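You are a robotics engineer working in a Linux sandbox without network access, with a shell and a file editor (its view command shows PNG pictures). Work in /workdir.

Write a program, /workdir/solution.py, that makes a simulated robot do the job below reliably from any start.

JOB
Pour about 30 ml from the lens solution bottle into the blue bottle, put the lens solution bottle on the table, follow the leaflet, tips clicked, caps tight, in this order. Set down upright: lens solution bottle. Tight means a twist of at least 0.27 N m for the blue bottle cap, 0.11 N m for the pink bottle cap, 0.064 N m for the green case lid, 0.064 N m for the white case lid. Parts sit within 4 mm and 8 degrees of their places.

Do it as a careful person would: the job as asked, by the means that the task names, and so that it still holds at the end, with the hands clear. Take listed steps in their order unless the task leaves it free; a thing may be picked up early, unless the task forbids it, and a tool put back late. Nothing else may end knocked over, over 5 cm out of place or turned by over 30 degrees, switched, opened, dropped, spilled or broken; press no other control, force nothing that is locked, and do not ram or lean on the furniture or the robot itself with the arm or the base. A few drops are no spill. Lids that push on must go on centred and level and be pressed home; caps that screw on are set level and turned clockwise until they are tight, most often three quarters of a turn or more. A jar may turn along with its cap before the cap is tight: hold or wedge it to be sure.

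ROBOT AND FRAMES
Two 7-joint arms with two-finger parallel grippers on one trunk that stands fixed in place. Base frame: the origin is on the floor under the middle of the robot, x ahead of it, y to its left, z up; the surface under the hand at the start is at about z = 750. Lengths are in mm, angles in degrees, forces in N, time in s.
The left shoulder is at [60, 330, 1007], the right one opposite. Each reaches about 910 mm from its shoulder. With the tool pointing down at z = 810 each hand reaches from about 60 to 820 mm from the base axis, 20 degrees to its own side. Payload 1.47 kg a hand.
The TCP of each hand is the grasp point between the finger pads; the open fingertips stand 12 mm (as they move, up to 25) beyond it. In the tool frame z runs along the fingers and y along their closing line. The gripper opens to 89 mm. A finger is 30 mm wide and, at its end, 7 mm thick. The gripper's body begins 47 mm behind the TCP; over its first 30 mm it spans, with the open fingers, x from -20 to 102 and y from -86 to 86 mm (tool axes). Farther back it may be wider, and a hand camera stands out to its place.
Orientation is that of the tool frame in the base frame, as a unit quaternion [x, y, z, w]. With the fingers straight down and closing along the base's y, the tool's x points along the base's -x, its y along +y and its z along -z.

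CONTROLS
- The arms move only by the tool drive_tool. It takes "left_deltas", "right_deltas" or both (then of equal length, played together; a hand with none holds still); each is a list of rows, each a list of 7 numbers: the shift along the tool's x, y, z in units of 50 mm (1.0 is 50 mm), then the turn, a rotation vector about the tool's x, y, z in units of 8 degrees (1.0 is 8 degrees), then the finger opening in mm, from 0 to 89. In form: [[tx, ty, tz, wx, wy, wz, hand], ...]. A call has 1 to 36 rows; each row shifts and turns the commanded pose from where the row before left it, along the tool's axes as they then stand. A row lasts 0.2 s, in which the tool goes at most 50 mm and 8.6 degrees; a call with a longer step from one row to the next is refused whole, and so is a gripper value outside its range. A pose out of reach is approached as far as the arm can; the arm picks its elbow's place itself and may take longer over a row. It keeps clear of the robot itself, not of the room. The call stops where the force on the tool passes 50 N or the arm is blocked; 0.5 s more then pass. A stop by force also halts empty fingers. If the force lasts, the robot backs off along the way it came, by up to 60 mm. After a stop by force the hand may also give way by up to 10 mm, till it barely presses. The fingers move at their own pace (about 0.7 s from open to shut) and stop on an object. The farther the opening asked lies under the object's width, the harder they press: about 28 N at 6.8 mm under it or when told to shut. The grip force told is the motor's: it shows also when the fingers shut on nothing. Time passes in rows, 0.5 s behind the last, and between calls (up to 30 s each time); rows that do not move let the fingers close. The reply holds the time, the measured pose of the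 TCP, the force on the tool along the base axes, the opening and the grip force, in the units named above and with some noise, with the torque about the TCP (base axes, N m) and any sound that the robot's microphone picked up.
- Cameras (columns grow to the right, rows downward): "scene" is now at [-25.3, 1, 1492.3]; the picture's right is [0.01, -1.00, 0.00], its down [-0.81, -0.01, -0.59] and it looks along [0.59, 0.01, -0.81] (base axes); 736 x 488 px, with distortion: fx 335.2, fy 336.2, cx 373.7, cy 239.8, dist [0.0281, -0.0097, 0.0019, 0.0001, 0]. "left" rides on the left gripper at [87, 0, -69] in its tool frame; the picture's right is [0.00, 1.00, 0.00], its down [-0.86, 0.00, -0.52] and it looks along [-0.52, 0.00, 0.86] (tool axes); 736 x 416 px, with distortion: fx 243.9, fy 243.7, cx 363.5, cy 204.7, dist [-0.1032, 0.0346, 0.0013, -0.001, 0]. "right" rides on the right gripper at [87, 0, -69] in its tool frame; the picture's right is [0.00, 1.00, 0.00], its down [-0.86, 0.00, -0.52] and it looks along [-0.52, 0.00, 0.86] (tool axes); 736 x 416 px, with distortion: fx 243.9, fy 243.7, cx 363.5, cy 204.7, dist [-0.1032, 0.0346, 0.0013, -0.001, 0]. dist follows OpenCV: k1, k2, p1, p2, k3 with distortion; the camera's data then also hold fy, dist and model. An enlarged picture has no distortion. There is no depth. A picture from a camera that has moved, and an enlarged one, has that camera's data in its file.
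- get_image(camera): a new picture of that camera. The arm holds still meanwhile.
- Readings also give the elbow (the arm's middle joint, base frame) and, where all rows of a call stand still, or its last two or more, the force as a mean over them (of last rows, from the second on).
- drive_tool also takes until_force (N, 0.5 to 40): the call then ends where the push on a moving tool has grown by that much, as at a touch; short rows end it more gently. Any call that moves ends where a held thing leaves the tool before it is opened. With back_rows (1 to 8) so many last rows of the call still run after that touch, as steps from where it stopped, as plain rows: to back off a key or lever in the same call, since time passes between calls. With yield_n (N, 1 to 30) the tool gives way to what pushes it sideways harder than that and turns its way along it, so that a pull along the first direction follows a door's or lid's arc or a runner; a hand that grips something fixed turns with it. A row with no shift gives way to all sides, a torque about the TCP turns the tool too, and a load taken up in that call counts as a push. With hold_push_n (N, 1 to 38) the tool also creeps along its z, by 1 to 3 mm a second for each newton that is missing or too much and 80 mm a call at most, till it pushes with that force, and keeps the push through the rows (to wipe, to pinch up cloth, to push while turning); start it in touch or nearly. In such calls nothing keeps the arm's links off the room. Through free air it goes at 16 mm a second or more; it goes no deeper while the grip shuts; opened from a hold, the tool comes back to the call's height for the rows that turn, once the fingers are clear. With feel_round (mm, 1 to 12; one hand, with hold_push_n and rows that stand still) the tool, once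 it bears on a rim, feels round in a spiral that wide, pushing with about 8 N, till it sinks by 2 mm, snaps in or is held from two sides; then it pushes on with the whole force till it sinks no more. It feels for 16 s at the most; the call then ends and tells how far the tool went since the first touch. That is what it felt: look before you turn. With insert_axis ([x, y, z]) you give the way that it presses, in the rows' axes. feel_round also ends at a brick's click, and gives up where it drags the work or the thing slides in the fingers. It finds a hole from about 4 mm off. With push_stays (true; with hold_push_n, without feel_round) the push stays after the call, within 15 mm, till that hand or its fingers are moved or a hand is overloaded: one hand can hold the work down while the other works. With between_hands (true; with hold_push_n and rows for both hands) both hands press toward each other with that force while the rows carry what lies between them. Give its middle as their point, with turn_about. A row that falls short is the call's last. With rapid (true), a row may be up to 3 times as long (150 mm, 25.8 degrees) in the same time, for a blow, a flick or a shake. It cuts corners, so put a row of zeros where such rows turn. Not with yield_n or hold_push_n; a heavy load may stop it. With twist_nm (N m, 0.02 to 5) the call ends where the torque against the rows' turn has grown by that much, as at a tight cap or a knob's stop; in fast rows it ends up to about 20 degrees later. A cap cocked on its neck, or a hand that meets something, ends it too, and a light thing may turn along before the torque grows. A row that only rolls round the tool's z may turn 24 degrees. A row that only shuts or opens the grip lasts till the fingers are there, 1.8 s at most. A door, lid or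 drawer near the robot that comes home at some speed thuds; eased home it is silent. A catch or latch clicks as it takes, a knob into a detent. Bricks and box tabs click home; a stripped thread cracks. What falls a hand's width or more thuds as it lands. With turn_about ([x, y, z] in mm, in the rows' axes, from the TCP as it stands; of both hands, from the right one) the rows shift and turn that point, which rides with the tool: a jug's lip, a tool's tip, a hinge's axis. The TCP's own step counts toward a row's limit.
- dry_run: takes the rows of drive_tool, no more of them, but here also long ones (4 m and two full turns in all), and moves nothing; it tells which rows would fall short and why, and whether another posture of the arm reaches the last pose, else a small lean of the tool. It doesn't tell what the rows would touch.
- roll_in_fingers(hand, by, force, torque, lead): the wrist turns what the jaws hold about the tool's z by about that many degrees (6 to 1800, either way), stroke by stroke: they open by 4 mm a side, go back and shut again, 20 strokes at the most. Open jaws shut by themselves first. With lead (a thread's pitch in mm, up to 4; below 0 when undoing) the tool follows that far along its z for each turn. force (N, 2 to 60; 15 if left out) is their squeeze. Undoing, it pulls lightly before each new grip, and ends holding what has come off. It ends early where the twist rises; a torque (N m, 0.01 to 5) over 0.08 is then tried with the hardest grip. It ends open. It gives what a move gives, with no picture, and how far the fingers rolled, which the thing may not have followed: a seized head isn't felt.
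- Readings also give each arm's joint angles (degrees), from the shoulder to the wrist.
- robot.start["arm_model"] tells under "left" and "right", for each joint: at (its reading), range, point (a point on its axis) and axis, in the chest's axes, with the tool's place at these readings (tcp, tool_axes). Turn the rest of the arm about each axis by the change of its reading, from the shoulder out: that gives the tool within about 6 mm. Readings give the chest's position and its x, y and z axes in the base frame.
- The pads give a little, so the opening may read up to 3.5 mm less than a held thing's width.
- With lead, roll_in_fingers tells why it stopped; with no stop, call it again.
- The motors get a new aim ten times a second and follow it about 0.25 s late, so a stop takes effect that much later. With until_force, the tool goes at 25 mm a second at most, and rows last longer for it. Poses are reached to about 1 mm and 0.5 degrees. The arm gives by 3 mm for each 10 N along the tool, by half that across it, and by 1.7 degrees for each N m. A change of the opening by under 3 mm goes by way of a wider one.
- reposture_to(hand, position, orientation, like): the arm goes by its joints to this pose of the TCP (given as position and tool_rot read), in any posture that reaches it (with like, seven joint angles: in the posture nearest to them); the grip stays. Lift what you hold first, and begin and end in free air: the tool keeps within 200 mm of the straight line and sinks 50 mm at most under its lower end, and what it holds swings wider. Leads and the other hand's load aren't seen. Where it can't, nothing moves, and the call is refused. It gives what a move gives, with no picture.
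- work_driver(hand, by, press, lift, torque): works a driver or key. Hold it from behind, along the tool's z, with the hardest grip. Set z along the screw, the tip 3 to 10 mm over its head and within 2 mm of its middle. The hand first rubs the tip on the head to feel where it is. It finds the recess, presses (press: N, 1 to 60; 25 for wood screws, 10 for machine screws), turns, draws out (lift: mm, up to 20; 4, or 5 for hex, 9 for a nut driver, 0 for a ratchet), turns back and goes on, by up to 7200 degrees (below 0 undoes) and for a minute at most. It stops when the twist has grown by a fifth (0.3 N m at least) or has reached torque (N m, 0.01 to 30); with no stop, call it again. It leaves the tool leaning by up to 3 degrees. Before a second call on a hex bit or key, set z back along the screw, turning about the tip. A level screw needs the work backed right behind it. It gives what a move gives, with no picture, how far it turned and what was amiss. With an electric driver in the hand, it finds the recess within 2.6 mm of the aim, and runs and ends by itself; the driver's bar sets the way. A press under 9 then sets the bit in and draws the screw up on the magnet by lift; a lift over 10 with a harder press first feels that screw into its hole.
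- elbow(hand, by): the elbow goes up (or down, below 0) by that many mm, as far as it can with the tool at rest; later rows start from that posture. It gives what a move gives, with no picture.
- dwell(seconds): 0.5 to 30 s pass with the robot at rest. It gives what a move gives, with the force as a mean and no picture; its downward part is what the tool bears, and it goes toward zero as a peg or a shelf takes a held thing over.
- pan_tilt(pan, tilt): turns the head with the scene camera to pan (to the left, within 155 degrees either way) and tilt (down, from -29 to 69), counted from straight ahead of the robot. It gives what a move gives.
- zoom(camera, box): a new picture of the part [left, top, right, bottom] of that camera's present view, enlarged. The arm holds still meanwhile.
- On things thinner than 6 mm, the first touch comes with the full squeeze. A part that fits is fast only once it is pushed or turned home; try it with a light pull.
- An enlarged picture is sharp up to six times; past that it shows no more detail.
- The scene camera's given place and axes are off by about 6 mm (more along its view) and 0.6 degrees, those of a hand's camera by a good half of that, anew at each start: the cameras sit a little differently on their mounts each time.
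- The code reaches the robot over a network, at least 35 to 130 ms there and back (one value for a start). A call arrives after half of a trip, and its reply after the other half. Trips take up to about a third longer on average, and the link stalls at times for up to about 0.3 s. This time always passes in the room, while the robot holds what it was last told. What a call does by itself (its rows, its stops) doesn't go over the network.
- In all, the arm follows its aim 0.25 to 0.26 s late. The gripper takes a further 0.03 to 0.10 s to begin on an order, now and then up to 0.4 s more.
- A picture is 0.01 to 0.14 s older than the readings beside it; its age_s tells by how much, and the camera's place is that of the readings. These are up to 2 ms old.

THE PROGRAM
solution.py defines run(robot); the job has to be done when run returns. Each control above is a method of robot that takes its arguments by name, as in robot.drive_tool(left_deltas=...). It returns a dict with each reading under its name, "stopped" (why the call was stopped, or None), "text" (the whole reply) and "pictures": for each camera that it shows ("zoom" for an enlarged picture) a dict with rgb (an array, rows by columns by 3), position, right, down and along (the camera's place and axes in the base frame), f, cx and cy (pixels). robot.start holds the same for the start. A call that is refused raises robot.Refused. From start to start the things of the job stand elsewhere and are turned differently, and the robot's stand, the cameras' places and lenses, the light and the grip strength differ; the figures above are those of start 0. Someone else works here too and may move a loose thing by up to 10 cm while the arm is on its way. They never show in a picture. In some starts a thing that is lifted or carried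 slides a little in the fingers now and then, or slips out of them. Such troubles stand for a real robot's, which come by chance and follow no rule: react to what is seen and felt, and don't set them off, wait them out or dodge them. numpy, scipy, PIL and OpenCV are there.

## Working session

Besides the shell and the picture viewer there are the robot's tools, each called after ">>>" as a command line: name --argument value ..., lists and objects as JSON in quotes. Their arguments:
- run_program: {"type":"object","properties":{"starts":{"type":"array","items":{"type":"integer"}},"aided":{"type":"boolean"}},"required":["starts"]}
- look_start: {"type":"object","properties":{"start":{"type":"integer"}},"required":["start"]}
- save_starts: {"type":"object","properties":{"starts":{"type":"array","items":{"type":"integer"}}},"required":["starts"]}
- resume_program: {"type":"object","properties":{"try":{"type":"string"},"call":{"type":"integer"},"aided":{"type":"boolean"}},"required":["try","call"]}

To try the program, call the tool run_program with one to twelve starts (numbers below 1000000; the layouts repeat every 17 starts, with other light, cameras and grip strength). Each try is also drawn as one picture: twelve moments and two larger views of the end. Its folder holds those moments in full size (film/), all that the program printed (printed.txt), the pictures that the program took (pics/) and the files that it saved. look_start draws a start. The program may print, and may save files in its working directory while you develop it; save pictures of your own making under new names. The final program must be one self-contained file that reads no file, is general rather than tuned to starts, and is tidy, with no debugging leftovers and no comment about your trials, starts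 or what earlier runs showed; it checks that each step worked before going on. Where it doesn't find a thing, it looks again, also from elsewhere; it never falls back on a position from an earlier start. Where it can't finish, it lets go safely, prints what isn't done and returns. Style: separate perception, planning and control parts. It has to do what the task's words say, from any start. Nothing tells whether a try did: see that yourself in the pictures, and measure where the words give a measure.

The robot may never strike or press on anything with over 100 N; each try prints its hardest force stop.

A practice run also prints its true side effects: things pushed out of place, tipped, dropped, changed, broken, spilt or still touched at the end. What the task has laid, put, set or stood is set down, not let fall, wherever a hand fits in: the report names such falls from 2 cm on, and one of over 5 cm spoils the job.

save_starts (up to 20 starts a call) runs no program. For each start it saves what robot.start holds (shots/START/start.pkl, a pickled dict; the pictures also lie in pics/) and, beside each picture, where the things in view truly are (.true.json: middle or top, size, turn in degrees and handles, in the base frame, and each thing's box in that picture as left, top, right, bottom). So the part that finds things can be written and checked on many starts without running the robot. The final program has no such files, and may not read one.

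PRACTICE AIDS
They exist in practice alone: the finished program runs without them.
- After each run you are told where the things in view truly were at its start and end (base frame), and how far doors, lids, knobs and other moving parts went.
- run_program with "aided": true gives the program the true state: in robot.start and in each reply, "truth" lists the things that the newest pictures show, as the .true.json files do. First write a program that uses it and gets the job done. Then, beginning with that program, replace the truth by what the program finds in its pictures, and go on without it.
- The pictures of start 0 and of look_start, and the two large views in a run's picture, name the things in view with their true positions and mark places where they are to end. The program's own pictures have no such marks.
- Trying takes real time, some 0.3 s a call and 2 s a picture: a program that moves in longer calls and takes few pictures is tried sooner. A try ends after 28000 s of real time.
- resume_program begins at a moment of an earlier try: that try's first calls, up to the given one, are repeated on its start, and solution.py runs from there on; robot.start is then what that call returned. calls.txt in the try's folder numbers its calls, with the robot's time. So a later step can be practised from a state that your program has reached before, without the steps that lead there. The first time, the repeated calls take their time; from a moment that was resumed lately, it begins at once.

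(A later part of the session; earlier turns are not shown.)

```bash
cd /workdir; cat src/b_fit.py
```

```text
# =============================================================================
# Perception: pictures, and models fitted to their edges
# =============================================================================

# Weights of red, green and blue (the board being 1, 1, 1) that make a paint's step about 1.
PAINTS = {
    "blue": vec(-1.0, -1.0, 2.0), "pink": vec(1.8, -3.0, 1.2), "green": vec(-1.5, 2.5, -1.0),
    "white": vec(0, 0, 3.0), "clear": vec(-0.5, 0, 4.5), "pale": vec(0, 0, 1.5),
    "dark": vec(-0.8, -0.8, -0.6), "hollow": vec(-2.0, -2.0, -2.0),
    "white cup": vec(-1.0, -1.0, -1.0), "green cup": vec(0, -4.0, 0),
}


@dataclass
class Camera:
    """What is known of a hand's camera: its colour cast and how it sits off its given place."""
    board_colour: np.ndarray = field(default_factory=lambda: np.ones(3))
    shift: np.ndarray = field(default_factory=lambda: np.zeros(3))
    twist: np.ndarray = field(default_factory=lambda: np.zeros(3))


class View:
    """A picture with its camera. Pixels that show the robot or a given thing count as unknown."""

    def __init__(self, picture, camera, spheres=None):
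        self.rgb, self.camera = picture["rgb"], camera
        self.given_eye = np.array(picture["position"], float)
        self.given_axes = np.array([picture[key] for key in ("right", "down", "along")], float)
        self.focal = vec(picture["f"], picture.get("fy", picture["f"]))
        self.centre = vec(picture["cx"], picture["cy"])
        self.distortion = np.array(picture.get("dist", np.zeros(5)), float)
        self.hidden = np.zeros(self.rgb.shape[:2], np.uint8)
        self.channels = {}
        if spheres is not None:
            self.hide_spheres(*spheres)

    @property
    def eye(self):
        return self.given_eye + self.camera.shift @ self.given_axes

    @property
    def axes(self):
        return rot_about(self.camera.twist).T @ self.given_axes

    def project(self, points):
        local = (points - self.eye) @ self.axes.T
        x, y = np.moveaxis(local[..., :2] / np.maximum(local[..., 2:], 1e-3), -1, 0)
        if self.distortion.any():
            k1, k2, p1, p2, k3 = self.distortion
            r2 = np.minimum(x * x + y * y, 9.0)
            gain = 1 + r2 * (k1 + r2 * (k2 + r2 * k3))
            x, y = (x * gain + 2 * p1 * x * y + p2 * (r2 + 2 * x * x),
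                    y * gain + 2 * p2 * x * y + p1 * (r2 + 2 * y * y))
        return np.clip(np.stack([x, y], -1) * self.focal + self.centre, -9999, 9999).astype(np.float32)

    def pixel_size(self, point):
        return float(self.axes[2] @ (point - self.eye)) / self.focal[0]

    def hide_spheres(self, centres, radii):
        height, width = self.hidden.shape
        pixels = np.mgrid[1.5:height:4, 1.5:width:4][::-1].transpose(1, 2, 0)
        matrix = np.array([[self.focal[0], 0, self.centre[0]], [0, self.focal[1], self.centre[1]], [0, 0, 1]])
        flat = cv2.undistortPoints(pixels.reshape(-1, 1, 2), matrix, self.distortion)[:, 0]
        rays = unit(np.column_stack([flat, np.ones(len(flat))])) @ self.axes
        offsets = centres - self.eye
        distances = np.linalg.norm(offsets, axis=1)
        outside = distances > radii + 12
        margin = 1.5 if self.camera.shift.any() else 6.0
        limits = np.sqrt(distances[outside] ** 2 - (radii[outside] + margin) ** 2)
        covered = (rays @ offsets[outside].T > limits).any(axis=1).reshape(pixels.shape[:2])
        self.hidden |= cv2.resize(covered.astype(np.uint8), (width, height), interpolation=cv2.INTER_NEAREST)

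    def without(self, things, margin=2.0):
        other = copy.copy(self)
        other.hidden, other.channels = self.hidden.copy(), {}
        for thing in things:
            size = self.pixel_size(thing.middle)
            if size * self.focal[0] > thing.shape.height:
                for solid in thing.shape.solids:
                    hull = cv2.convexHull(self.project(thing.at(solid))).astype(np.int32)
                    cv2.fillConvexPoly(other.hidden, hull, 1)
                    cv2.polylines(other.hidden, [hull], True, 1, max(1, int(2 * margin / size)))
        return other

    def sample(self, points, paint=None):
        """The colours, or one paint's strength, seen at points (a 2D array of them); NaN where unknown."""
        if paint not in self.channels:
            image = cv2.GaussianBlur(self.rgb.astype(np.float32), (0, 0), 0.7) / self.camera.board_colour
            if paint in ("blue", "pink", "green"):
                image /= 0.15 + image.mean(axis=2, keepdims=True)
            image = (image if paint is None else image @ PAINTS[paint]).astype(np.float32)
            image[self.hidden > 0] = np.nan
            self.channels[paint] = image
        return cv2.remap(self.channels[paint], self.project(points), None, cv2.INTER_LINEAR,
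                         borderMode=cv2.BORDER_CONSTANT, borderValue=(np.nan,) * 3)


def points_along(loop, eye, spacing):
    """Evenly spaced points on a convex loop, with outward normals square to the line of sight."""
    sides = np.roll(loop, -1, axis=0) - loop
    lengths = np.linalg.norm(np.cross(sides, unit(loop - eye)), axis=1) + 1e-9
    ends = np.cumsum(lengths)
    count = max(8, round(ends[-1] / spacing))
    stations = (np.arange(count) + 0.5) * ends[-1] / count
    index = np.searchsorted(ends, stations)
    points = loop[index] + sides[index] * (1 - (ends[index] - stations) / lengths[index])[:, None]
    normals = unit(np.cross(sides[index], points - eye))
    return points, normals * np.sign(np.sum(normals * (points - loop.mean(axis=0)), axis=1))[:, None]


def silhouette(solids, eye, spacing):
    """Points and normals on the outline of a union of convex solids."""
    along = unit(np.vstack(solids).mean(axis=0) - eye)
    across = np.linalg.svd(along[None])[2][1:]

    def flat(points):
        return ((points - eye) @ across.T / ((points - eye) @ along)[:, None] * 1000).astype(np.float32)

    loops = [solid[cv2.convexHull(flat(solid), returnPoints=False)[:, 0]] for solid in solids]
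    found = []
    for loop in loops:
        points, normals = points_along(loop, eye, spacing)
        keep = np.ones(len(points), bool)
        for other in loops:
            if other is not loop:
                hull = flat(other)
                keep &= [cv2.pointPolygonTest(hull, (float(u), float(v)), False) < 0 for u, v in flat(points + normals)]
        found.append((points[keep], normals[keep]))
    return np.vstack([points for points, _ in found]), np.vstack([normals for _, normals in found])


def edges_of(thing, view, density=1.0):
    """The edges that a thing would show: (points, outward normals, paint inside)."""
    shape, eye = thing.shape, view.eye
    spacing = shape.radius / 14 / density
    if shape is LEAFLET_FOOT:
        points = thing.at(np.linspace((0, -205, 0), (0, 205, 0), 42))
        return [(points, np.tile(-thing.R[:, 0], (len(points), 1)), thing.paint)]
    edges = []
    if shape is not CASE and (thing.paint != "white" or thing.lean > 45):
        points, normals = silhouette([thing.at(solid) for solid in shape.solids], eye, spacing)
        keep = points[:, 2] > thing.top[2] - 1 if shape is CADDY else np.ones(len(points), bool)
        edges.append((points[keep], normals[keep], thing.paint))
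    if thing.lean <= 45:
        for loop, paint in shape.marks:
            if paint or thing.paint == "white":
                edges.append((*points_along(thing.at(loop), eye, min(spacing, 2.5 / density)), paint or "white"))
    return [edge for edge in edges if len(edge[0])]


def square_grid(reach, step):
    line = np.arange(-math.floor(reach / step), math.floor(reach / step) + 1) * step
    grid = np.array([(x, y, 0.0) for x in line for y in line])
    return grid[np.linalg.norm(grid, axis=1) <= reach]


def search(guesses, views, reach, step):
    """The guess and the level shift at which the edges stand out most."""
    shifts = square_grid(reach, step)
    best, best_score = guesses[0], -np.inf
    for guess in guesses:
        total, seen, count = np.zeros(len(shifts)), np.zeros(len(shifts)), 0
        for view in views:
            gap = max(0.8 * step, 1.2 * view.pixel_size(guess.middle))
            for points, normals, paint in edges_of(guess, view, 0.5):
                placed = points + shifts[:, None]
                steps = view.sample(placed - gap * normals, paint) - view.sample(placed + gap * normals, paint)
                total += np.nansum(np.clip(steps, -0.2, 0.6), axis=1)
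                seen += np.isfinite(steps).sum(axis=1)
                count += len(points)
        scores = total / (seen + 0.25 * count + 1)
        if scores.max() > best_score:
            best, best_score = guess.moved(shifts[scores.argmax()]), scores.max()
    return replace(best, match=best_score / 0.48)


def measure_edges(thing, view, reach):
    """Points and normals of the edges in view, how far out each really lies, and how clear it is."""
    pixel = view.pixel_size(thing.middle)
    step = max(0.5 * pixel, 0.1)
    half = max(2, round(max(0.35, 1.3 * pixel) / step))
    span = math.ceil(max(reach, 2 * pixel) / step) + half + 1
    offsets = np.arange(-span, span + 1) * step
    found = [(np.zeros((0, 3)), np.zeros((0, 3)), np.zeros(0), np.zeros(0))]
    for points, normals, paint in edges_of(thing, view):
        profiles = view.sample(points[:, None] + offsets[:, None] * normals[:, None], paint)
        known = np.isfinite(profiles).all(axis=1)
        kernel = np.concatenate([np.ones(half), [0], -np.ones(half)]) / half
        steps = ndimage.correlate1d(profiles[known], kernel, axis=1, mode="nearest")
        nearness = np.exp(-0.5 * (offsets / offsets[-1]) ** 2) * (np.abs(offsets) < offsets[-half - 1])
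        peak = np.clip((steps * nearness).argmax(axis=1), 1, len(offsets) - 2)
        before, at, after = (steps[np.arange(len(peak)), peak + k] for k in (-1, 0, 1))
        fine = np.clip(0.5 * (after - before) / np.maximum(2 * at - before - after, 1e-6), -1, 1)
        found.append((points[known], normals[known], offsets[peak] + fine * step, np.clip(at / 0.3, 0, 1)))
    return [np.concatenate(column) for column in zip(*found)]


def robust_solve(jacobian, misses, weights, scale, spreads, so_far):
    """Least squares that ignores outliers and keeps each unknown within about its spread."""
    change = np.zeros(jacobian.shape[1])
    prior = np.diag((0.5 / np.asarray(spreads, float)) ** 2)
    for _ in range(4):
        weighted = jacobian.T * weights ** 2 / (1 + ((misses - jacobian @ change) / scale) ** 2) ** 2
        change = np.linalg.solve(weighted @ jacobian + prior, weighted @ misses - prior @ so_far)
    return change


def motion_jacobian(points, normals, pivot):
    """How edges move out with a shift (mm) and a turn about a pivot (degrees)."""
    return np.hstack([normals, np.radians(np.cross(points - pivot, normals))])


def freedoms(shifts=(), turns=(), shift_spread=20.0, turn_spread=20.0):
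    """Allowed motions, each a row of shift and turn that is scaled to its likely size."""
    rows = [[*(shift_spread * np.asarray(axis)), 0, 0, 0] for axis in shifts]
    return np.array(rows + [[0, 0, 0, *(turn_spread * np.asarray(axis))] for axis in turns], float)


def refine(thing, views, motions=None, reach=2.5):
    """Fits a thing's pose to the edges near its outline; by default it stays on its support."""
    if motions is None:
        motions = freedoms(np.eye(3)[:2], [] if thing.shape.round and thing.lean < 5 else [UP])
    so_far, match = np.zeros(len(motions)), 0.0
    for share in (1.0, 1.0, 0.6, 0.4, 0.4):
        columns = zip(*(measure_edges(thing, view, share * reach) for view in views))
        points, normals, misses, weights = (np.concatenate(column) for column in columns)
        if len(points) < 10:
            return replace(thing, match=0.0)
        close = max(0.6, 0.7 * np.mean([view.pixel_size(thing.middle) for view in views]))
        match = np.mean(weights * (np.abs(misses) < close))
        jacobian = motion_jacobian(points, normals, thing.middle) @ motions.T
        change = robust_solve(jacobian, misses, weights, max(close, 0.6 * share * reach), np.ones(len(motions)), so_far)
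        so_far += change
        thing = thing.moved(*(change @ motions).reshape(2, 3))
    return replace(thing, match=match)


def calibrate(camera, views, caddy):
    """Finds how a camera sits on its hand from views of the caddy; returns the caddy."""
    own = np.eye(6)[[0, 1, 2, 5]]
    spreads = [30, 30, 3, 30, 3, 3, 3, 0.4, 0.4, 0.4]
    found = [refine(search([caddy.moved(0, (0, 0, turn)) for turn in (-3, 0, 3)], [view], 12, 1.5), [view])
             for view in views]
    so_far = np.concatenate([np.zeros(4), camera.shift, camera.twist])
    for turn in range(6):
        rows, all_misses, all_weights = [], [], []
        for view, alone in zip(views, found):
            points, normals, misses, weights = measure_edges(caddy if turn else alone, view, 1.2)
            if not turn:
                modelled = caddy.at((points - alone.p) @ alone.R)
                misses = misses + np.sum((points - modelled) * normals, axis=1)
            by_camera = motion_jacobian(points, normals, view.eye).reshape(-1, 2, 3) @ view.given_axes.T
            rows.append(np.hstack([motion_jacobian(points, normals, caddy.middle) @ own.T, -by_camera.reshape(-1, 6)]))
            all_misses.append(misses)
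            all_weights.append(weights)
        change = robust_solve(np.vstack(rows), np.concatenate(all_misses), np.concatenate(all_weights),
                              0.5 if turn else 20.0, spreads, so_far)
        so_far += change
        caddy = caddy.moved(change[:3], change[3] * UP)
        camera.shift, camera.twist = so_far[4:7].copy(), so_far[7:].copy()
    return refine(caddy, views)
```

```bash
cd /workdir; cat src/b_survey.py
```

```text
# =============================================================================
# Perception: what stands where
# =============================================================================

TABLE_HEIGHT = 750.0
MAP_STEP = 4.0
MAP = np.mgrid[190:870:MAP_STEP, -640:680:MAP_STEP, 0:1].transpose(1, 2, 3, 0)[:, :, 0]


@dataclass
class World:
    """The board, the leaflet behind it, the bare table top, other people's clutter and the parts last seen.

    seated: the names of the parts that sit in the caddy and go where it goes.
    attempt: how often the present step has failed, which makes the plans vary.
    """
    board: Thing
    leaflet: Thing
    on_table: np.ndarray = None
    wood: np.ndarray = None
    covered: np.ndarray = None
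    clutter: list = field(default_factory=list)
    things: dict = field(default_factory=dict)
    seated: set = field(default_factory=set)
    attempt: int = 0

    @property
    def table_height(self):
        return self.board.p[2] - BOARD_THICKNESS

    def inside_board(self, points):
        """How far points lie inside the board's edge."""
        return np.min((165, 320) - np.abs((points - self.board.p) @ self.board.R)[..., :2], axis=-1)

    def off_leaflet(self, points):
        """At least how far points are from the leaflet and its stand."""
        behind, aside, height = np.moveaxis((points - self.leaflet.p) @ self.leaflet.R, -1, 0)
        lean = math.radians(LEAFLET_LEAN)
        return np.max([height * math.sin(lean) - behind * math.cos(lean), np.abs(aside) - 230,
                       height - LEAFLET_HEIGHT, behind - 220], axis=0)

    def support(self, points, margin=0.0):
        return np.where(self.inside_board(points) > -margin, self.board.p[2], self.table_height)

    def others(self, *names):
        return [thing for name, thing in self.things.items() if name not in names]

    def room_round(self, points, *ignored):
        """How far points are from the nearest part."""
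        columns = np.array([column for thing in self.others(*ignored) for column in thing.columns] + [(0, 0, 0, 0)])
        return (np.linalg.norm(points[..., None, :2] - columns[:, :2], axis=-1) - columns[:, 2]).min(axis=-1)

    def update(self, thing):
        if thing.name == "caddy" and self.seated:
            old = self.things["caddy"]
            for name in self.seated:
                self.things[name] = self.things[name].seen_from(old.p, old.R).carried(thing.p, thing.R)
        self.things[thing.name] = thing
        return thing


def board_colour(views):
    """The usual colour of the pale things that lie in front of the robot."""
    middle = MAP[(np.abs(MAP[..., 0] - 440) < 150) & (np.abs(MAP[..., 1] + 40) < 260)] + TABLE_HEIGHT * UP
    pixels = np.vstack([cv2.remap(view.rgb, view.project(middle[None]), None, cv2.INTER_NEAREST)[0] for view in views])
    pale = pixels[pixels[:, 2] > 0.5 * pixels[:, 0]]
    return np.median(pale[pale[:, 1] > 0.6 * np.percentile(pale[:, 1], 80)], axis=0)


def find_workplace(views):
    """Finds the board, the leaflet's foot and the bare wood."""
    board = Thing("board", BOARD, "pale", vec(450, -40, TABLE_HEIGHT + BOARD_THICKNESS))
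    board = search([board.moved(0, turn * UP) for turn in range(-16, 17, 4)], views[1::2], 230, 14)
    board = refine(search([board.moved(0, turn * UP) for turn in range(-3, 4)], views, 20, 3), views, reach=5)
    foot = Thing("leaflet", LEAFLET_FOOT, "pale", at_height(board.at(vec(240, 0, 0)), TABLE_HEIGHT), board.R)
    behind = [view.without([board], 8) for view in views]
    guesses = [foot.moved(vec(0, side, 0), turn * UP) for turn in range(-24, 25, 2) for side in (-100, 0, 100)]
    foot = search(guesses, behind, 72, 6)
    world = World(board, foot)
    colours = np.array([view.sample(MAP + TABLE_HEIGHT * UP) for view in views])
    tints = colours[..., 1:] / (colours[..., :1] + 0.02)
    border = np.abs(world.inside_board(MAP) + 20) < 10
    wood = np.all(np.abs(tints - np.nanmedian(tints[:, border], axis=(0, 1))) < (0.09, 0.15), axis=-1)
    wood = ndimage.binary_closing(wood.any(axis=0))
    pieces = ndimage.label(ndimage.binary_opening(wood | (world.inside_board(MAP) > -12), iterations=3))[0]
    table = pieces == np.median(pieces[world.inside_board(MAP) > 0])
    hull = cv2.convexHull(np.argwhere(table)[:, ::-1].astype(np.int32))
    world.on_table = cv2.fillConvexPoly(np.zeros(table.shape, np.uint8), hull, 1) > 0
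    world.wood = wood & world.on_table
    world.covered = ~wood & world.on_table & (np.isfinite(colours[..., 0]).sum(axis=0) > 1)
    return world


def find_clutter(world):
    """Columns over whatever stands on the table and is no part of the job; wide things count as tall."""
    ground = MAP + world.table_height * UP
    covered = world.covered & (world.inside_board(MAP) < -12) & (world.off_leaflet(ground) > 10)
    for thing in world.others():
        covered &= np.linalg.norm((MAP - thing.p)[..., :2], axis=-1) > thing.shape.radius + 0.3 * thing.shape.height + 8
    pieces, count = ndimage.label(ndimage.binary_opening(covered, iterations=2))
    depth = MAP_STEP * ndimage.distance_transform_edt(pieces)
    heights = [45.0 if depth[pieces == piece].max(initial=0) < 30 else 180.0 for piece in range(count + 1)]
    return [(*MAP[row, column, :2], 17.0, world.table_height + heights[pieces[row, column]])
            for row, column in np.argwhere(pieces) if row % 5 == 0 and column % 5 == 0]


def likeness(colours, paint):
    """How well colours fit a paint, from 0 to 1."""
    light = colours.mean(axis=-1)
    red, green, blue = np.moveaxis(colours, -1, 0) / (light + 0.05)
    cool = np.minimum(9 * (blue - red) - 0.2, 3.5 - 4 * np.abs(blue - red) - 5 * np.abs(red + blue - 2 * green))
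    tests = {
        "blue": lambda: np.minimum(4 * (blue - green) - 0.4, 6 * (green - red)),
        "pink": lambda: np.minimum(5 * (0.6 * red + 0.4 * blue - green), np.minimum(1 + 3 * (red - blue), 6 * (blue - green))),
        "green": lambda: 5 * (green - np.maximum(red, blue)),
        "dark": lambda: np.minimum(cool, 6 * (0.8 - light)),
        "white": lambda: np.minimum(cool, 5 * (light - 0.7)),
        "clear": lambda: 3 * (blue - 0.3),
    }
    return np.clip(tests[paint](), 0, 1)


def blobs(views, paint, z, radius, allowed, count):
    """The places at a height where a paint stands out most from what lies round it, and by how much."""
    layers = np.sort([likeness(view.sample(MAP + z * UP), paint) for view in views], axis=0)
    known = np.isfinite(layers).sum(axis=0)
    fused = np.nan_to_num(np.take_along_axis(layers, (np.maximum(known - 1, 0) // 3)[None], axis=0)[0])
    smooth = ndimage.gaussian_filter(fused, 0.4 * radius / MAP_STEP)
    ring = np.round(circle((1.5 * radius + 8) / MAP_STEP, 0, count=8)[:, :2]).astype(int)
    around = np.sort([np.roll(smooth, step, axis=(0, 1)) for step in ring], axis=0)[-3]
    strength = np.where(allowed, smooth - around, 0.0)
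    peaks = (strength > 0.08) & (strength == ndimage.maximum_filter(strength, int(2 * radius / MAP_STEP) + 1))
    return sorted(zip(MAP[peaks], strength[peaks]), key=lambda blob: -blob[1])[:count]


def upright_guesses(name, place, world):
    """The part standing with its coloured piece at a place, turned every way that matters."""
    thing = Thing.named(name, at_height(place, world.support(place)))
    if thing.shape.round:
        return [thing]
    anchor = CUPS["green"] if thing.shape is CASE else np.zeros(3)
    return [replace(thing, p=thing.p - rot_z(yaw) @ anchor, R=rot_z(yaw)) for yaw in range(0, 360, 8)]


def lying_guesses(name, place, world):
    shape = PARTS[name][0]
    turns = [(rot_z(yaw) @ rot_y(tilt), height) for tilt, height in shape.rests
             for yaw in (range(0, 360, 15) if tilt < 180 else [0])]
    return [Thing.named(name, at_height(place, world.support(place) + height) - shape.height / 2 * R[:, 2], R)
            for R, height in turns]


def candidates(name, views, world, allowed):
    """Likely poses of a part in wide views, each with a score."""
    shape, paint = PARTS[name]
    allowed = allowed & (world.inside_board(MAP) > (-330 if shape is LENS_BOTTLE else -150))
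    radius = {CADDY: 48.0, CASE: 12.0}.get(shape, shape.radius)
    places = blobs(views, paint, world.board.p[2] + min(shape.height / 2, 20), radius, allowed, 6 if shape.round else 3)
    reach, step = max(10.0, 0.55 * radius, 0.2 * shape.height), 2.0 + radius / 40
    found = [(search(upright_guesses(name, place, world), views, reach, step), strength) for place, strength in places]
    if shape.rests and all(thing.match < 0.6 for thing, _ in found):
        lying = [(search(lying_guesses(name, place, world), views, reach, step), strength) for place, strength in places[:3]]
        found += [(replace(thing, match=thing.match - 0.1), strength) for thing, strength in lying]
    return [(thing.match + 0.2 * strength, thing) for thing, strength in found if thing.match > 0.3]


def find_parts(names, views, world):
    """Puts the named parts into the world where wide views show them; what is not seen stays where it was."""
    allowed = world.on_table & (world.off_leaflet(MAP + world.table_height * UP) > 10)
    carried = world.seated if "caddy" in names else ()
    scored = [(0.55 if thing.match else 0.0, thing) for thing in world.others() if thing.name in names]
    free = allowed & (world.room_round(MAP, *names, *carried) > 4)
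    for name in names:
        scored += candidates(name, views, world, free)
    missing = set(names)
    for _, thing in sorted(scored, key=lambda entry: (entry[1].shape is not CADDY, -entry[0])):
        ignored = (*missing, *carried) if "caddy" in missing else missing
        if thing.name in missing and world.room_round(thing.middle, *ignored) > 0.5 * min(thing.shape.radius, 18):
            missing.remove(thing.name)
            if thing is not world.things.get(thing.name):
                world.update(refine(thing, views, reach=4))
    for name in missing - {"caddy"}:
        world.things.pop(name, None)


def free_spots(world, near, radius, on_board, *ignored):
    """Places where a thing of this radius has room to stand, those nearest to a wished place first."""
    if on_board:
        room = world.inside_board(MAP)
    else:
        room = MAP_STEP * ndimage.distance_transform_edt(world.wood & (world.inside_board(MAP) < 0))
    spots = MAP[::4, ::4][room[::4, ::4] > radius]
    spots = spots[world.room_round(spots, *ignored) > radius + 12]
    order = np.argsort(np.linalg.norm((spots - near)[:, :2], axis=1))
    return [at_height(spot, world.support(spot)) for spot in spots[order]]


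def unobstructed(view, thing, others):
    """The view without the things that may hide a part of this one."""
    reach = np.linalg.norm(thing.middle - view.eye)
    return view.without([other for other in others if other.top[2] > thing.p[2] + 9 and other.shape is not CADDY
                         and np.linalg.norm(other.top - view.eye) < reach + 0.5 * thing.shape.radius])


def locate(thing, view, reach):
    """A part close to where it is expected, fitted to a near view."""
    turns = (0,) if thing.shape.round and thing.lean < 5 else (-8, -4, 0, 4, 8) if reach > 5 else (0,)
    coarse = search([thing.moved(0, turn * UP) for turn in turns], [view], reach, 1.0 if reach < 10 else 1.5)
    return refine(coarse, [view])


def locate_in_hand(load, view, p, R):
    """A held part, which may have slid or swung between the pads; in the tool frame."""
    held = load.carried(p, R)
    motions = np.vstack([freedoms([R[:, 0], R[:, 2]], [R[:, 1]], 6.0, 10.0), freedoms([R[:, 1]], [R[:, 0]], 0.4, 0.4)])
    fits = [refine(held, [view], motions)]
    if fits[0].match < 0.85 * load.match:
        fits += [refine(held.moved(-slide * UP, swing * R[:, 1]), [view], motions)
                 for slide in (0, 4, 8, 13) for swing in (-20, -8, 0, 8, 20)]
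    return max(fits, key=lambda fit: fit.match).seen_from(p, R)
```

```bash
cd /workdir; cat src/c_reach.py src/c_steps.py
```

```text
# =============================================================================
# Planning: where an arm can go
# =============================================================================

TRAVEL_HEIGHT = 970.0
ARM_LENGTH, WRIST_OFFSET, WRIST_LENGTH = 632.0, 76.0, 247.0


class Chain:
    """An arm's kinematics. Like the robot's controller, it follows the tool by the least joint motion."""

    def __init__(self, start, name):
        model, origin, axes = start["arm_model"][name], start["chest position"], np.array(start["chest axes"])
        self.name = name
        self.readings = vec(*model["at"])
        self.points = origin + np.array([*model["point"], model["tcp"]]) @ axes
        self.axes = unit(np.array(model["axis"]) @ axes)
        self.tool = (np.array(model["tool_axes"]) @ axes).T
        self.low, self.high = np.array(model["range"]).T + [[8], [-8]]
        self.low[3] = 36.0  # The elbow is straight at 23 degrees.

    def forward(self, joints):
        """Points on the joints' axes with the TCP last, the axes, and the tool's orientation."""
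        turns = rot_about(self.axes * (joints - self.readings)[:, None])
        frames = np.array(list(itertools.accumulate(turns, np.matmul)))
        links = np.einsum("nij,nj->ni", frames, np.diff(self.points, axis=0))
        points = np.cumsum(np.vstack([self.points[0], links]), axis=0)
        return points, np.einsum("nij,nj->ni", frames, self.axes), frames[-1] @ self.tool

    def track(self, joints, pose):
        """The joints that take the tool on to a nearby pose; None if it is out of reach."""
        goal = pose.R
        for _ in range(6):
            points, axes, R = self.forward(joints)
            error = np.concatenate([(pose.p - points[-1]) / 300, np.radians(R @ turn_between(R, goal))])
            if np.linalg.norm(error) < 0.004:
                return joints
            jacobian = np.vstack([np.cross(axes, points[-1] - points[:-1]).T / 300, axes.T])
            change = np.degrees(jacobian.T @ np.linalg.solve(jacobian @ jacobian.T + 1e-4 * np.eye(6), error))
            joints = joints + change * min(1.0, 30.0 / np.abs(change).max())
        return None

    def slack(self, joints):
        return np.minimum(joints - self.low, self.high - joints)

    def spheres(self, joints):
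        """Centres and radii of spheres that fill the wrist, the forearm and the upper arm."""
        points, axes, _ = self.forward(joints)
        shoulder, elbow, wrist = points[0], points[3], points[4]
        bend = wrist + 0.55 * axes[4] * (axes[4] @ (elbow - wrist))
        centres = np.vstack([wrist, np.linspace(wrist, bend, 5)[1:], np.linspace(bend, elbow, 4)[1:],
                             np.linspace(elbow, shoulder, 4)[1:]])
        return centres, np.repeat([58.0, 52.0, 62.0, 70.0], [1, 4, 3, 3])


@dataclass(frozen=True, eq=False)
class Stance:
    """An arm at a pose, with its fingers' opening and what they hold (in the tool frame)."""
    chain: Chain
    pose: Pose
    joints: np.ndarray
    width: float
    load: Thing = None

    def spheres(self):
        centres, radii = hand_spheres(round(self.width))
        if self.load:
            surface = self.load.at(self.load.shape.surface)
            centres, radii = np.vstack([centres, surface]), np.concatenate([radii, np.full(len(surface), 0.5)])
        centres = self.pose.p + centres @ self.pose.R.T
        if self.joints is None:
            return centres, radii
        arm_centres, arm_radii = self.chain.spheres(self.joints)
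        return np.vstack([centres, arm_centres]), np.concatenate([radii, arm_radii])

    def facing(self, poses):
        """The same poses, their headings changed by whole turns to suit the last joint."""
        middle = np.mean([pose.heading for pose in poses])
        turns = wrap(middle, azimuth(poses[-1].p - SHOULDER[self.chain.name])) - middle
        return [pose.turned(turns) for pose in poses]

    def within_reach(self, pose):
        """A pose in the air, drawn toward the shoulder by as much as an upright hand falls short of it."""
        offset = pose.backed(WRIST_LENGTH).p - SHOULDER[self.chain.name]
        beyond = math.hypot(*offset[:2]) - WRIST_OFFSET - math.sqrt(max(ARM_LENGTH ** 2 - offset[2] ** 2, 0.0))
        return pose.shifted(-beyond * bearing(azimuth(offset))) if beyond > 0 else pose

    def along(self, path, step, turn, strict=True):
        """The stances on the way along a path; the last is None if the arm cannot follow."""
        stance, least = self, np.minimum(self.chain.slack(self.joints) - 1.0, 0.0)
        for goal in path:
            start = stance.pose
            spin = abs(goal.heading - start.heading) + abs(goal.tilt - start.tilt)
            count = math.ceil(max(np.linalg.norm(goal.p - start.p) / step, spin / turn))
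            for index in range(1, count + 1):
                pose = start.toward(goal, index / count)
                joints = self.chain.track(stance.joints, pose)
                if joints is None or (strict and np.any(self.chain.slack(joints) < least)):
                    yield None
                    return
                stance = replace(stance, pose=pose, joints=joints)
                yield stance

    def roughly_at(self, path):
        """The stance at a path's end, found in long strides; None if it is out of reach."""
        end = [self, *self.along(path, 250.0, 60.0, strict=False)][-1]
        return end if end and self.chain.slack(end.joints).min() > -3 else None

    def strain(self):
        """A cost that grows near the joints' limits."""
        return float(np.sum(np.maximum(1 - self.chain.slack(self.joints) / 25, 0) ** 2))


class Room:
    """What an arm has to keep clear of: the table, things on it, the leaflet and the other arm."""

    def __init__(self, world, other, ignored=()):
        self.world, self.other = world, other.spheres()
        columns = [(*shoulder[:2], 62.0, 900.0) for shoulder in SHOULDER.values()]
        if world:
            columns += [column for thing in world.others(*ignored) for column in thing.columns] + world.clutter
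        self.columns = np.array(columns)

    def gaps(self, stance):
        """The least distance to each column, the table, the leaflet and the other arm."""
        centres, radii = stance.spheres()
        gaps = np.full(len(self.columns) + 3, 60.0)
        low = centres[:, 2] - radii < self.columns[:, 3].max() + 20
        if low.any():
            flat = distance.cdist(centres[low, :2], self.columns[:, :2]) - self.columns[:, 2]
            above = centres[low, 2:] - self.columns[:, 3]
            outside = np.hypot(np.maximum(flat, 0), np.maximum(above, 0))
            gaps[:-3] = (outside + np.minimum(np.maximum(flat, above), 0) - radii[low, None]).min(axis=0)
        if self.world:
            gaps[-3] = (centres[:, 2] - radii - self.world.support(centres, radii / 3)).min()
            gaps[-2] = (self.world.off_leaflet(centres) - radii).min() - 8
        gaps[-1] = (distance.cdist(centres, self.other[0]) - radii[:, None] - self.other[1]).min() - 4
        return gaps


def crowding(gaps):
    """A cost that grows as things come close."""
    return float(np.sum(np.sort(np.maximum(1 - gaps / 20, 0) ** 2)[-8:]))


@dataclass(frozen=True, eq=False)
class Course:
    """A way (path) to the first of some working poses, the opening there, and the stance at the end."""
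    path: list
    poses: list
    width: float
    end: Stance
    cost: float


def walk(stance, path, room, margin):
    """The stance at a path's end; None if it is out of reach or passes closer to something than its ends."""
    stances = [stance, *stance.along(path, 20.0, 8.0)]
    if stances[-1] is None:
        return None
    needed = np.minimum(np.minimum(room.gaps(stance), np.maximum(room.gaps(stances[-1]), 1.0)) - 0.5, margin)
    return stances[-1] if all(np.all(room.gaps(between) >= needed) for between in stances) else None


def route(stance, goal, level, detour):
    """Up, over and down. An empty hand travels hanging from its wrist; a detour leads round the shoulder."""
    up, over = (stance.within_reach(pose.at_height(level)) if pose.p[2] < level else pose for pose in (stance.pose, goal))
    first, last = up, over
    if not stance.load:
        first, last = (stance.within_reach(Pose(at_height(pose.backed(200).p, pose.p[2]), pose.heading)) for pose in (up, over))
    middle = first.toward(last, 0.5)
    middle = middle.shifted(detour * bearing(azimuth(middle.backed(200).p - SHOULDER[stance.chain.name])))
    return [up, first, *[middle][:detour], last, over, goal]


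def courses(stance, options, room, lowest=TRAVEL_HEIGHT, **at_work):
    """The options (cost, working poses) that the arm can carry out, the most promising first.

    at_work: the opening or load that the hand has at the working poses, if they are not its present ones.
    """
    working, ranked = replace(stance, **at_work), []
    attempt = room.world.attempt if room.world else 0
    chance = np.random.default_rng(attempt)
    for cost, poses in options:
        if all(room.gaps(replace(working, pose=pose, joints=None)).min() > 0 for pose in poses[::-1]):
            poses = stance.facing(poses)
            if len(poses) > 1 and np.linalg.norm(stance.within_reach(poses[0]).p - poses[0].p) < 20:
                poses[0] = stance.within_reach(poses[0])
            first = working.roughly_at(route(stance, poses[0], lowest, 60)[2:])
            keys = [first, *first.along(poses[1:], 200.0, 60.0)] if first else [None]
            gaps = keys[-1] and np.min([room.gaps(key) for key in keys], axis=0)
            if keys[-1] and gaps.min() > 0:
                cost += crowding(gaps) + first.strain() + keys[-1].strain() + chance.uniform(0, 0.3 * attempt)
                ranked.append((cost + abs(poses[0].heading - stance.pose.heading) / 1000, poses, first))
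    for cost, poses, first in sorted(ranked, key=lambda entry: entry[0]):
        for detour, rise in itertools.product((0, 90, 180), (0, 45, 110, 180)) if walk(first, poses, room, 0.5) else ():
            path = route(stance, poses[0], lowest + rise, detour)
            there = walk(stance, path, room, 10.0)
            end = there and walk(replace(there, **at_work), poses, room, 0.5)
            if end:
                yield Course(path, poses, end.width, end, cost)
                break


def best_course(*arguments, **options):
    return next(courses(*arguments, **options), None)


# =============================================================================
# Planning: the poses for each kind of step
# =============================================================================

PARKED = {name: Pose(vec(250, 560 * side, 1150), 0.0) for name, side in SIDE.items()}
PARKED_JOINTS = vec(-50, -32, 0, 116, 0, 96, -50)
SIDE_GRIP = (70,)
ANY_GRIP = (0, -12, 12, -22, 22)


@dataclass(frozen=True)
class Grip:
    """The fingertips' height over a part's foot, and their opening before, during and after the hold."""
    height: float
    approach: float
    held: float
    release: float


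GRIPS = {BOTTLE: Grip(34, 48, 34.8, 44), TIP: Grip(12, 28, 10.5, 22), CAP: Grip(14, 45, 31.8, 39),
         LID: Grip(5, 42, 30.7, 35), CASE: Grip(10, 75, 62.8, 70), LENS_BOTTLE: Grip(72, OPEN, 65.2, OPEN)}


@dataclass(frozen=True)
class Seat:
    """Where a part's foot belongs on another part, how deep it goes in, and the push that takes it there."""
    base: str
    place: np.ndarray
    depth: float
    push: float


SEATS = {"case": Seat("caddy", SLOT, 7.0, 6.0)}
for colour, well in WELLS.items():
    SEATS[f"{colour} bottle"] = Seat("caddy", well, 24.0, 4.0)
    SEATS[f"{colour} tip"] = Seat(f"{colour} bottle", 69.0 * UP, 7.0, 16.0)
    SEATS[f"{colour} cap"] = Seat(f"{colour} tip", -2.0 * UP, 26.0, 3.0)
for colour, cup in CUPS.items():
    SEATS[f"{colour} lid"] = Seat("case", cup + 11.5 * UP, 6.5, 3.0)


def in_its_seat(name, world):
    base = world.things[SEATS[name].base]
    return Thing.named(name, base.at(SEATS[name].place), rot_z(base.yaw))


def grasp_pose(thing, heading, tilt=0.0):
    """From above for a small part; from the side, with the camera on top, for the lens bottle."""
    grip = GRIPS[thing.shape]
    if thing.shape is LENS_BOTTLE:
        return pose_with(vec(0, 0, 6), thing.at(grip.height * UP), heading, tilt)
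    if not thing.shape.round:
        heading = thing.yaw + 90 + 180 * round((heading - thing.yaw - 90) / 180)
    return pose_with(finger_reach(grip.held) * UP, thing.at((grip.height + abs(tilt) / 6) * UP), heading, tilt)


def before_grasp(thing, pose):
    if thing.shape is LENS_BOTTLE:
        return pose.backed(75)
    return pose.raised(thing.shape.height - GRIPS[thing.shape].height + 35)


def headings_for(thing):
    return range(0, 360, 10) if thing.shape.round else (thing.yaw - 90, thing.yaw + 90)


def pose_holding(load, target, heading):
    """The pose in which a held part stands upright at a target."""
    tilt = math.degrees(math.atan2(load.R[0, 2], -load.R[2, 2]))
    if not load.shape.round:
        heading = wrap(target.yaw - azimuth(Pose(load.p, 0.0, tilt).R @ load.R[:, 0]), heading)
    return pose_with(load.p, target.p, heading, tilt)


def carrying_height(stance, world):
    """The lowest height of the TCP at which a load passes over the loose parts."""
    tops = [thing.top[2] for thing in world.others("lens bottle", *world.seated)] + [world.things["caddy"].top[2]]
    load = stance.load.carried(stance.pose.p, stance.pose.R)
    return stance.pose.p[2] - load.at(load.shape.surface)[:, 2].min() + max(tops) + 14


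def pick_courses(stance, thing, room, tilts):
    """Ways to take a part; each ends with the part lifted."""
    grip = GRIPS[thing.shape]
    poses = [grasp_pose(thing, heading, tilt) for heading in headings_for(thing) for tilt in tilts]
    options = [(abs(pose.tilt - tilts[0]) / 10, [before_grasp(thing, pose), pose]) for pose in poses]
    for course in courses(replace(stance, width=grip.approach), options, room):
        pose = course.end.pose
        holding = replace(course.end, width=grip.held, load=thing.seen_from(pose.p, pose.R))
        lifted = list(holding.along([pose.raised(30)], 30.0, 8.0))[-1]
        if lifted:
            yield replace(course, end=lifted)


def put_course(stance, target, depth, room):
    """A way to bring the held part over a target, to lower it there and to let go."""
    load = stance.load
    poses = [pose_holding(load, target, heading) for heading in (headings_for(load) if load.shape.round else [0.0])]
    options = [(0, [pose.raised(depth + 35), pose.raised(depth), pose]) for pose in poses]
    return best_course(stance, options, room, carrying_height(stance, room.world), load=None, width=GRIPS[load.shape].release)


def transfer(stances, thing, targets, depth, world, tilts=(0,)):
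    """The best way for one arm to take a part to the first of some targets that can be reached: (pick, target)."""
    rooms = {name: Room(world, other_arm(stances, name), [thing.name]) for name in stances}
    picks = [pick for name, stance in stances.items()
             for pick in itertools.islice(pick_courses(stance, thing, rooms[name], tilts), 1 if thing.shape.round else 2)]
    for target in targets if picks else ():
        found = [(pick, put_course(pick.end, target, depth, rooms[pick.end.chain.name])) for pick in picks]
        found = [(pick.cost + put.cost, pick) for pick, put in found if put]
        if found:
            return min(found, key=lambda entry: entry[0])[1], target
    return None, None


def other_arm(stances, name):
    return next(stance for key, stance in stances.items() if key != name)


def standing_places(thing, world, near, room=None, count=12):
    """The part standing on free spots, well apart, near a wished place."""
    on_board, chosen = thing.shape is not LENS_BOTTLE, []
    for spot in free_spots(world, near, room or thing.shape.radius + 18, on_board, thing.name):
        if len(chosen) < count and all(flat_distance(spot, other) > 30 for other in chosen):
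            chosen.append(spot)
    yaws = [0.0] if thing.shape.round else [world.things["caddy"].yaw + turn for turn in (0, 90, 180)]
    return [Thing.named(thing.name, spot, rot_z(yaw)) for spot in chosen for yaw in yaws]


# ----- Caps and lids

def holding_pose(bottle, heading, tilt):
    return pose_with(vec(0, 0, 14), bottle.at(46 * UP), heading, tilt)


def turning_pose(thing, heading):
    return grasp_pose(thing, heading).raised(2.0 if thing.shape is CAP else 0.0)


def turning_course(stance, thing, room, spans):
    """A way to a cap or lid and the widest clockwise stroke for which there is room."""
    options = []
    for span, heading in itertools.product(spans, range(0, 360, 6 if min(spans) > 30 else 3)):
        start = turning_pose(thing, heading)
        stroke = [start.turned(-angle) for angle in np.linspace(0, span, 2 + span // 25)]
        options.append((120 / span, [before_grasp(thing, start), *stroke]))
    return best_course(stance, options, room, width=GRIPS[thing.shape].release + 1)


def capping_courses(stances, cap, bottle, world):
    """A way for one arm to hold the bottle from the side and for the other to turn its cap: (hold, turn)."""
    found = []
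    for name, stance in stances.items():
        turner = other_arm(stances, name)
        if not turning_course(turner, cap, Room(world, stance, [cap.name]), [36]):
            continue
        poses = [holding_pose(bottle, heading, tilt) for heading in range(0, 360, 8) for tilt in (70, 76, 82)]
        options = [(abs(pose.tilt - 76) / 20 + abs(wrap(pose.heading + 90 * SIDE[name])) / 120, [pose.backed(55), pose])
                   for pose in poses]
        holds = courses(replace(stance, width=48), options, Room(world, turner, [bottle.name, cap.name]))
        for hold in itertools.islice(holds, 12):
            turn = turning_course(turner, cap, Room(world, replace(hold.end, width=35), [cap.name]), [36, 60, 90])
            found += [(hold.cost + turn.cost, hold, turn)] if turn else []
            if len(found) % 3 == 0 and turn:
                break
    return min(found, key=lambda entry: entry[0])[1:] if found else (None, None)


def lid_course(stances, lid, world):
    found = [turning_course(stance, lid, Room(world, other_arm(stances, name), [lid.name]), [12, 18, 24, 36])
             for name, stance in stances.items()]
    return min(filter(None, found), key=lambda course: course.cost, default=None)


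# ----- Pouring

LIP_PATH = ((0, -70, 135), (45, -20, 75), (62, -2, 35), (70, 2, 17), (76, 4, 9.5), (95, 3, 8))


def pouring_pose(load, mouth, heading, lean):
    """The pose in which the held bottle leans by so much, its lip on LIP_PATH: (lean, past the mouth, over it)."""
    leans, past, over = np.transpose(LIP_PATH)
    place = mouth + np.interp(lean, leans, past) * bearing(heading) + np.interp(lean, leans, over) * UP
    lip = load.top + 11.0 * np.cross(load.R[:, 2], (0, 1, 0))
    return pose_with(lip, place, heading, pose_holding(load, load, heading).tilt - lean)


def watching_course(stance, bottle, heading, world, room):
    """A way to a pose from which the level in the bottle and the lip over it can be seen."""
    options = []
    columns = np.array([column for thing in world.others(bottle.name, "lens bottle") for column in thing.columns])
    for side, angle, length in itertools.product((-1, 1), range(40, 131, 10), (220, 260, 300)):
        pose = pose_looking_at(bottle.at(50 * UP), length, heading + side * angle, CAMERA_TILT - 62)
        sight = np.linspace(bottle.at(22 * UP), pose.p + pose.R @ CAMERA_PLACE, 20)
        near = distance.cdist(sight[:, :2], columns[:, :2]) < columns[:, 2] + 20
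        if not np.any(near & (sight[:, 2:] < columns[:, 3] + 4)):
            options.append((abs(angle - 85) / 40 + (length - 220) / 100, [pose]))
    return best_course(replace(stance, width=OPEN), options, room)


def pouring_courses(stance, watcher, bottle, world):
    """A way for the hand with the lens bottle to pour and for the other to watch: (pour, watch)."""
    options = [(0, [pouring_pose(stance.load, bottle.top, heading, lean) for lean in (0, 22, 45, 62, 70, 76, 88)])
               for heading in range(0, 360, 10)]
    room, found = Room(world, watcher, ["lens bottle"]), []
    for pour in itertools.islice(courses(stance, options, room, carrying_height(stance, world)), 10):
        watch = watching_course(watcher, bottle, pour.end.pose.heading, world, Room(world, pour.end, ["lens bottle"]))
        if watch and walk(pour.end, pour.poses[::-1], Room(world, watch.end, ["lens bottle"]), 0.5):
            found.append((pour.cost + watch.cost, pour, watch))
        if len(found) == 3:
            break
    return min(found, key=lambda entry: entry[0])[1:] if found else (None, None)


# ----- Looking

def survey_poses(name, attempt):
    """Views from above, from the hand's own side across the table; they differ from one attempt to the next."""
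    offset = 45 * min(attempt, 1) * bearing(137 * attempt)
    return [pose_looking_at(vec(x, SIDE[name] * y, 780) + offset, 400, 0.0) for x, y in ((400, 420), (470, 150), (380, -130))]


def calibration_options(name, caddy):
    """For each of several very different views of the caddy, the poses that come near it."""
    ahead = azimuth(caddy.p - SHOULDER[name])
    for turn, tilt in ((-90, 5), (-35, 50), (0, 20), (35, 50), (90, 5)):
        yield [(abs(aside) / 20 + abs(lean) / 10 + (length - 270) / 60,
                [pose_looking_at(caddy.top, length, ahead + turn + aside, tilt + lean)])
               for aside in (-40, -20, 0, 20, 40) for lean in (-10, 0, 15) for length in (270, 330)]
```

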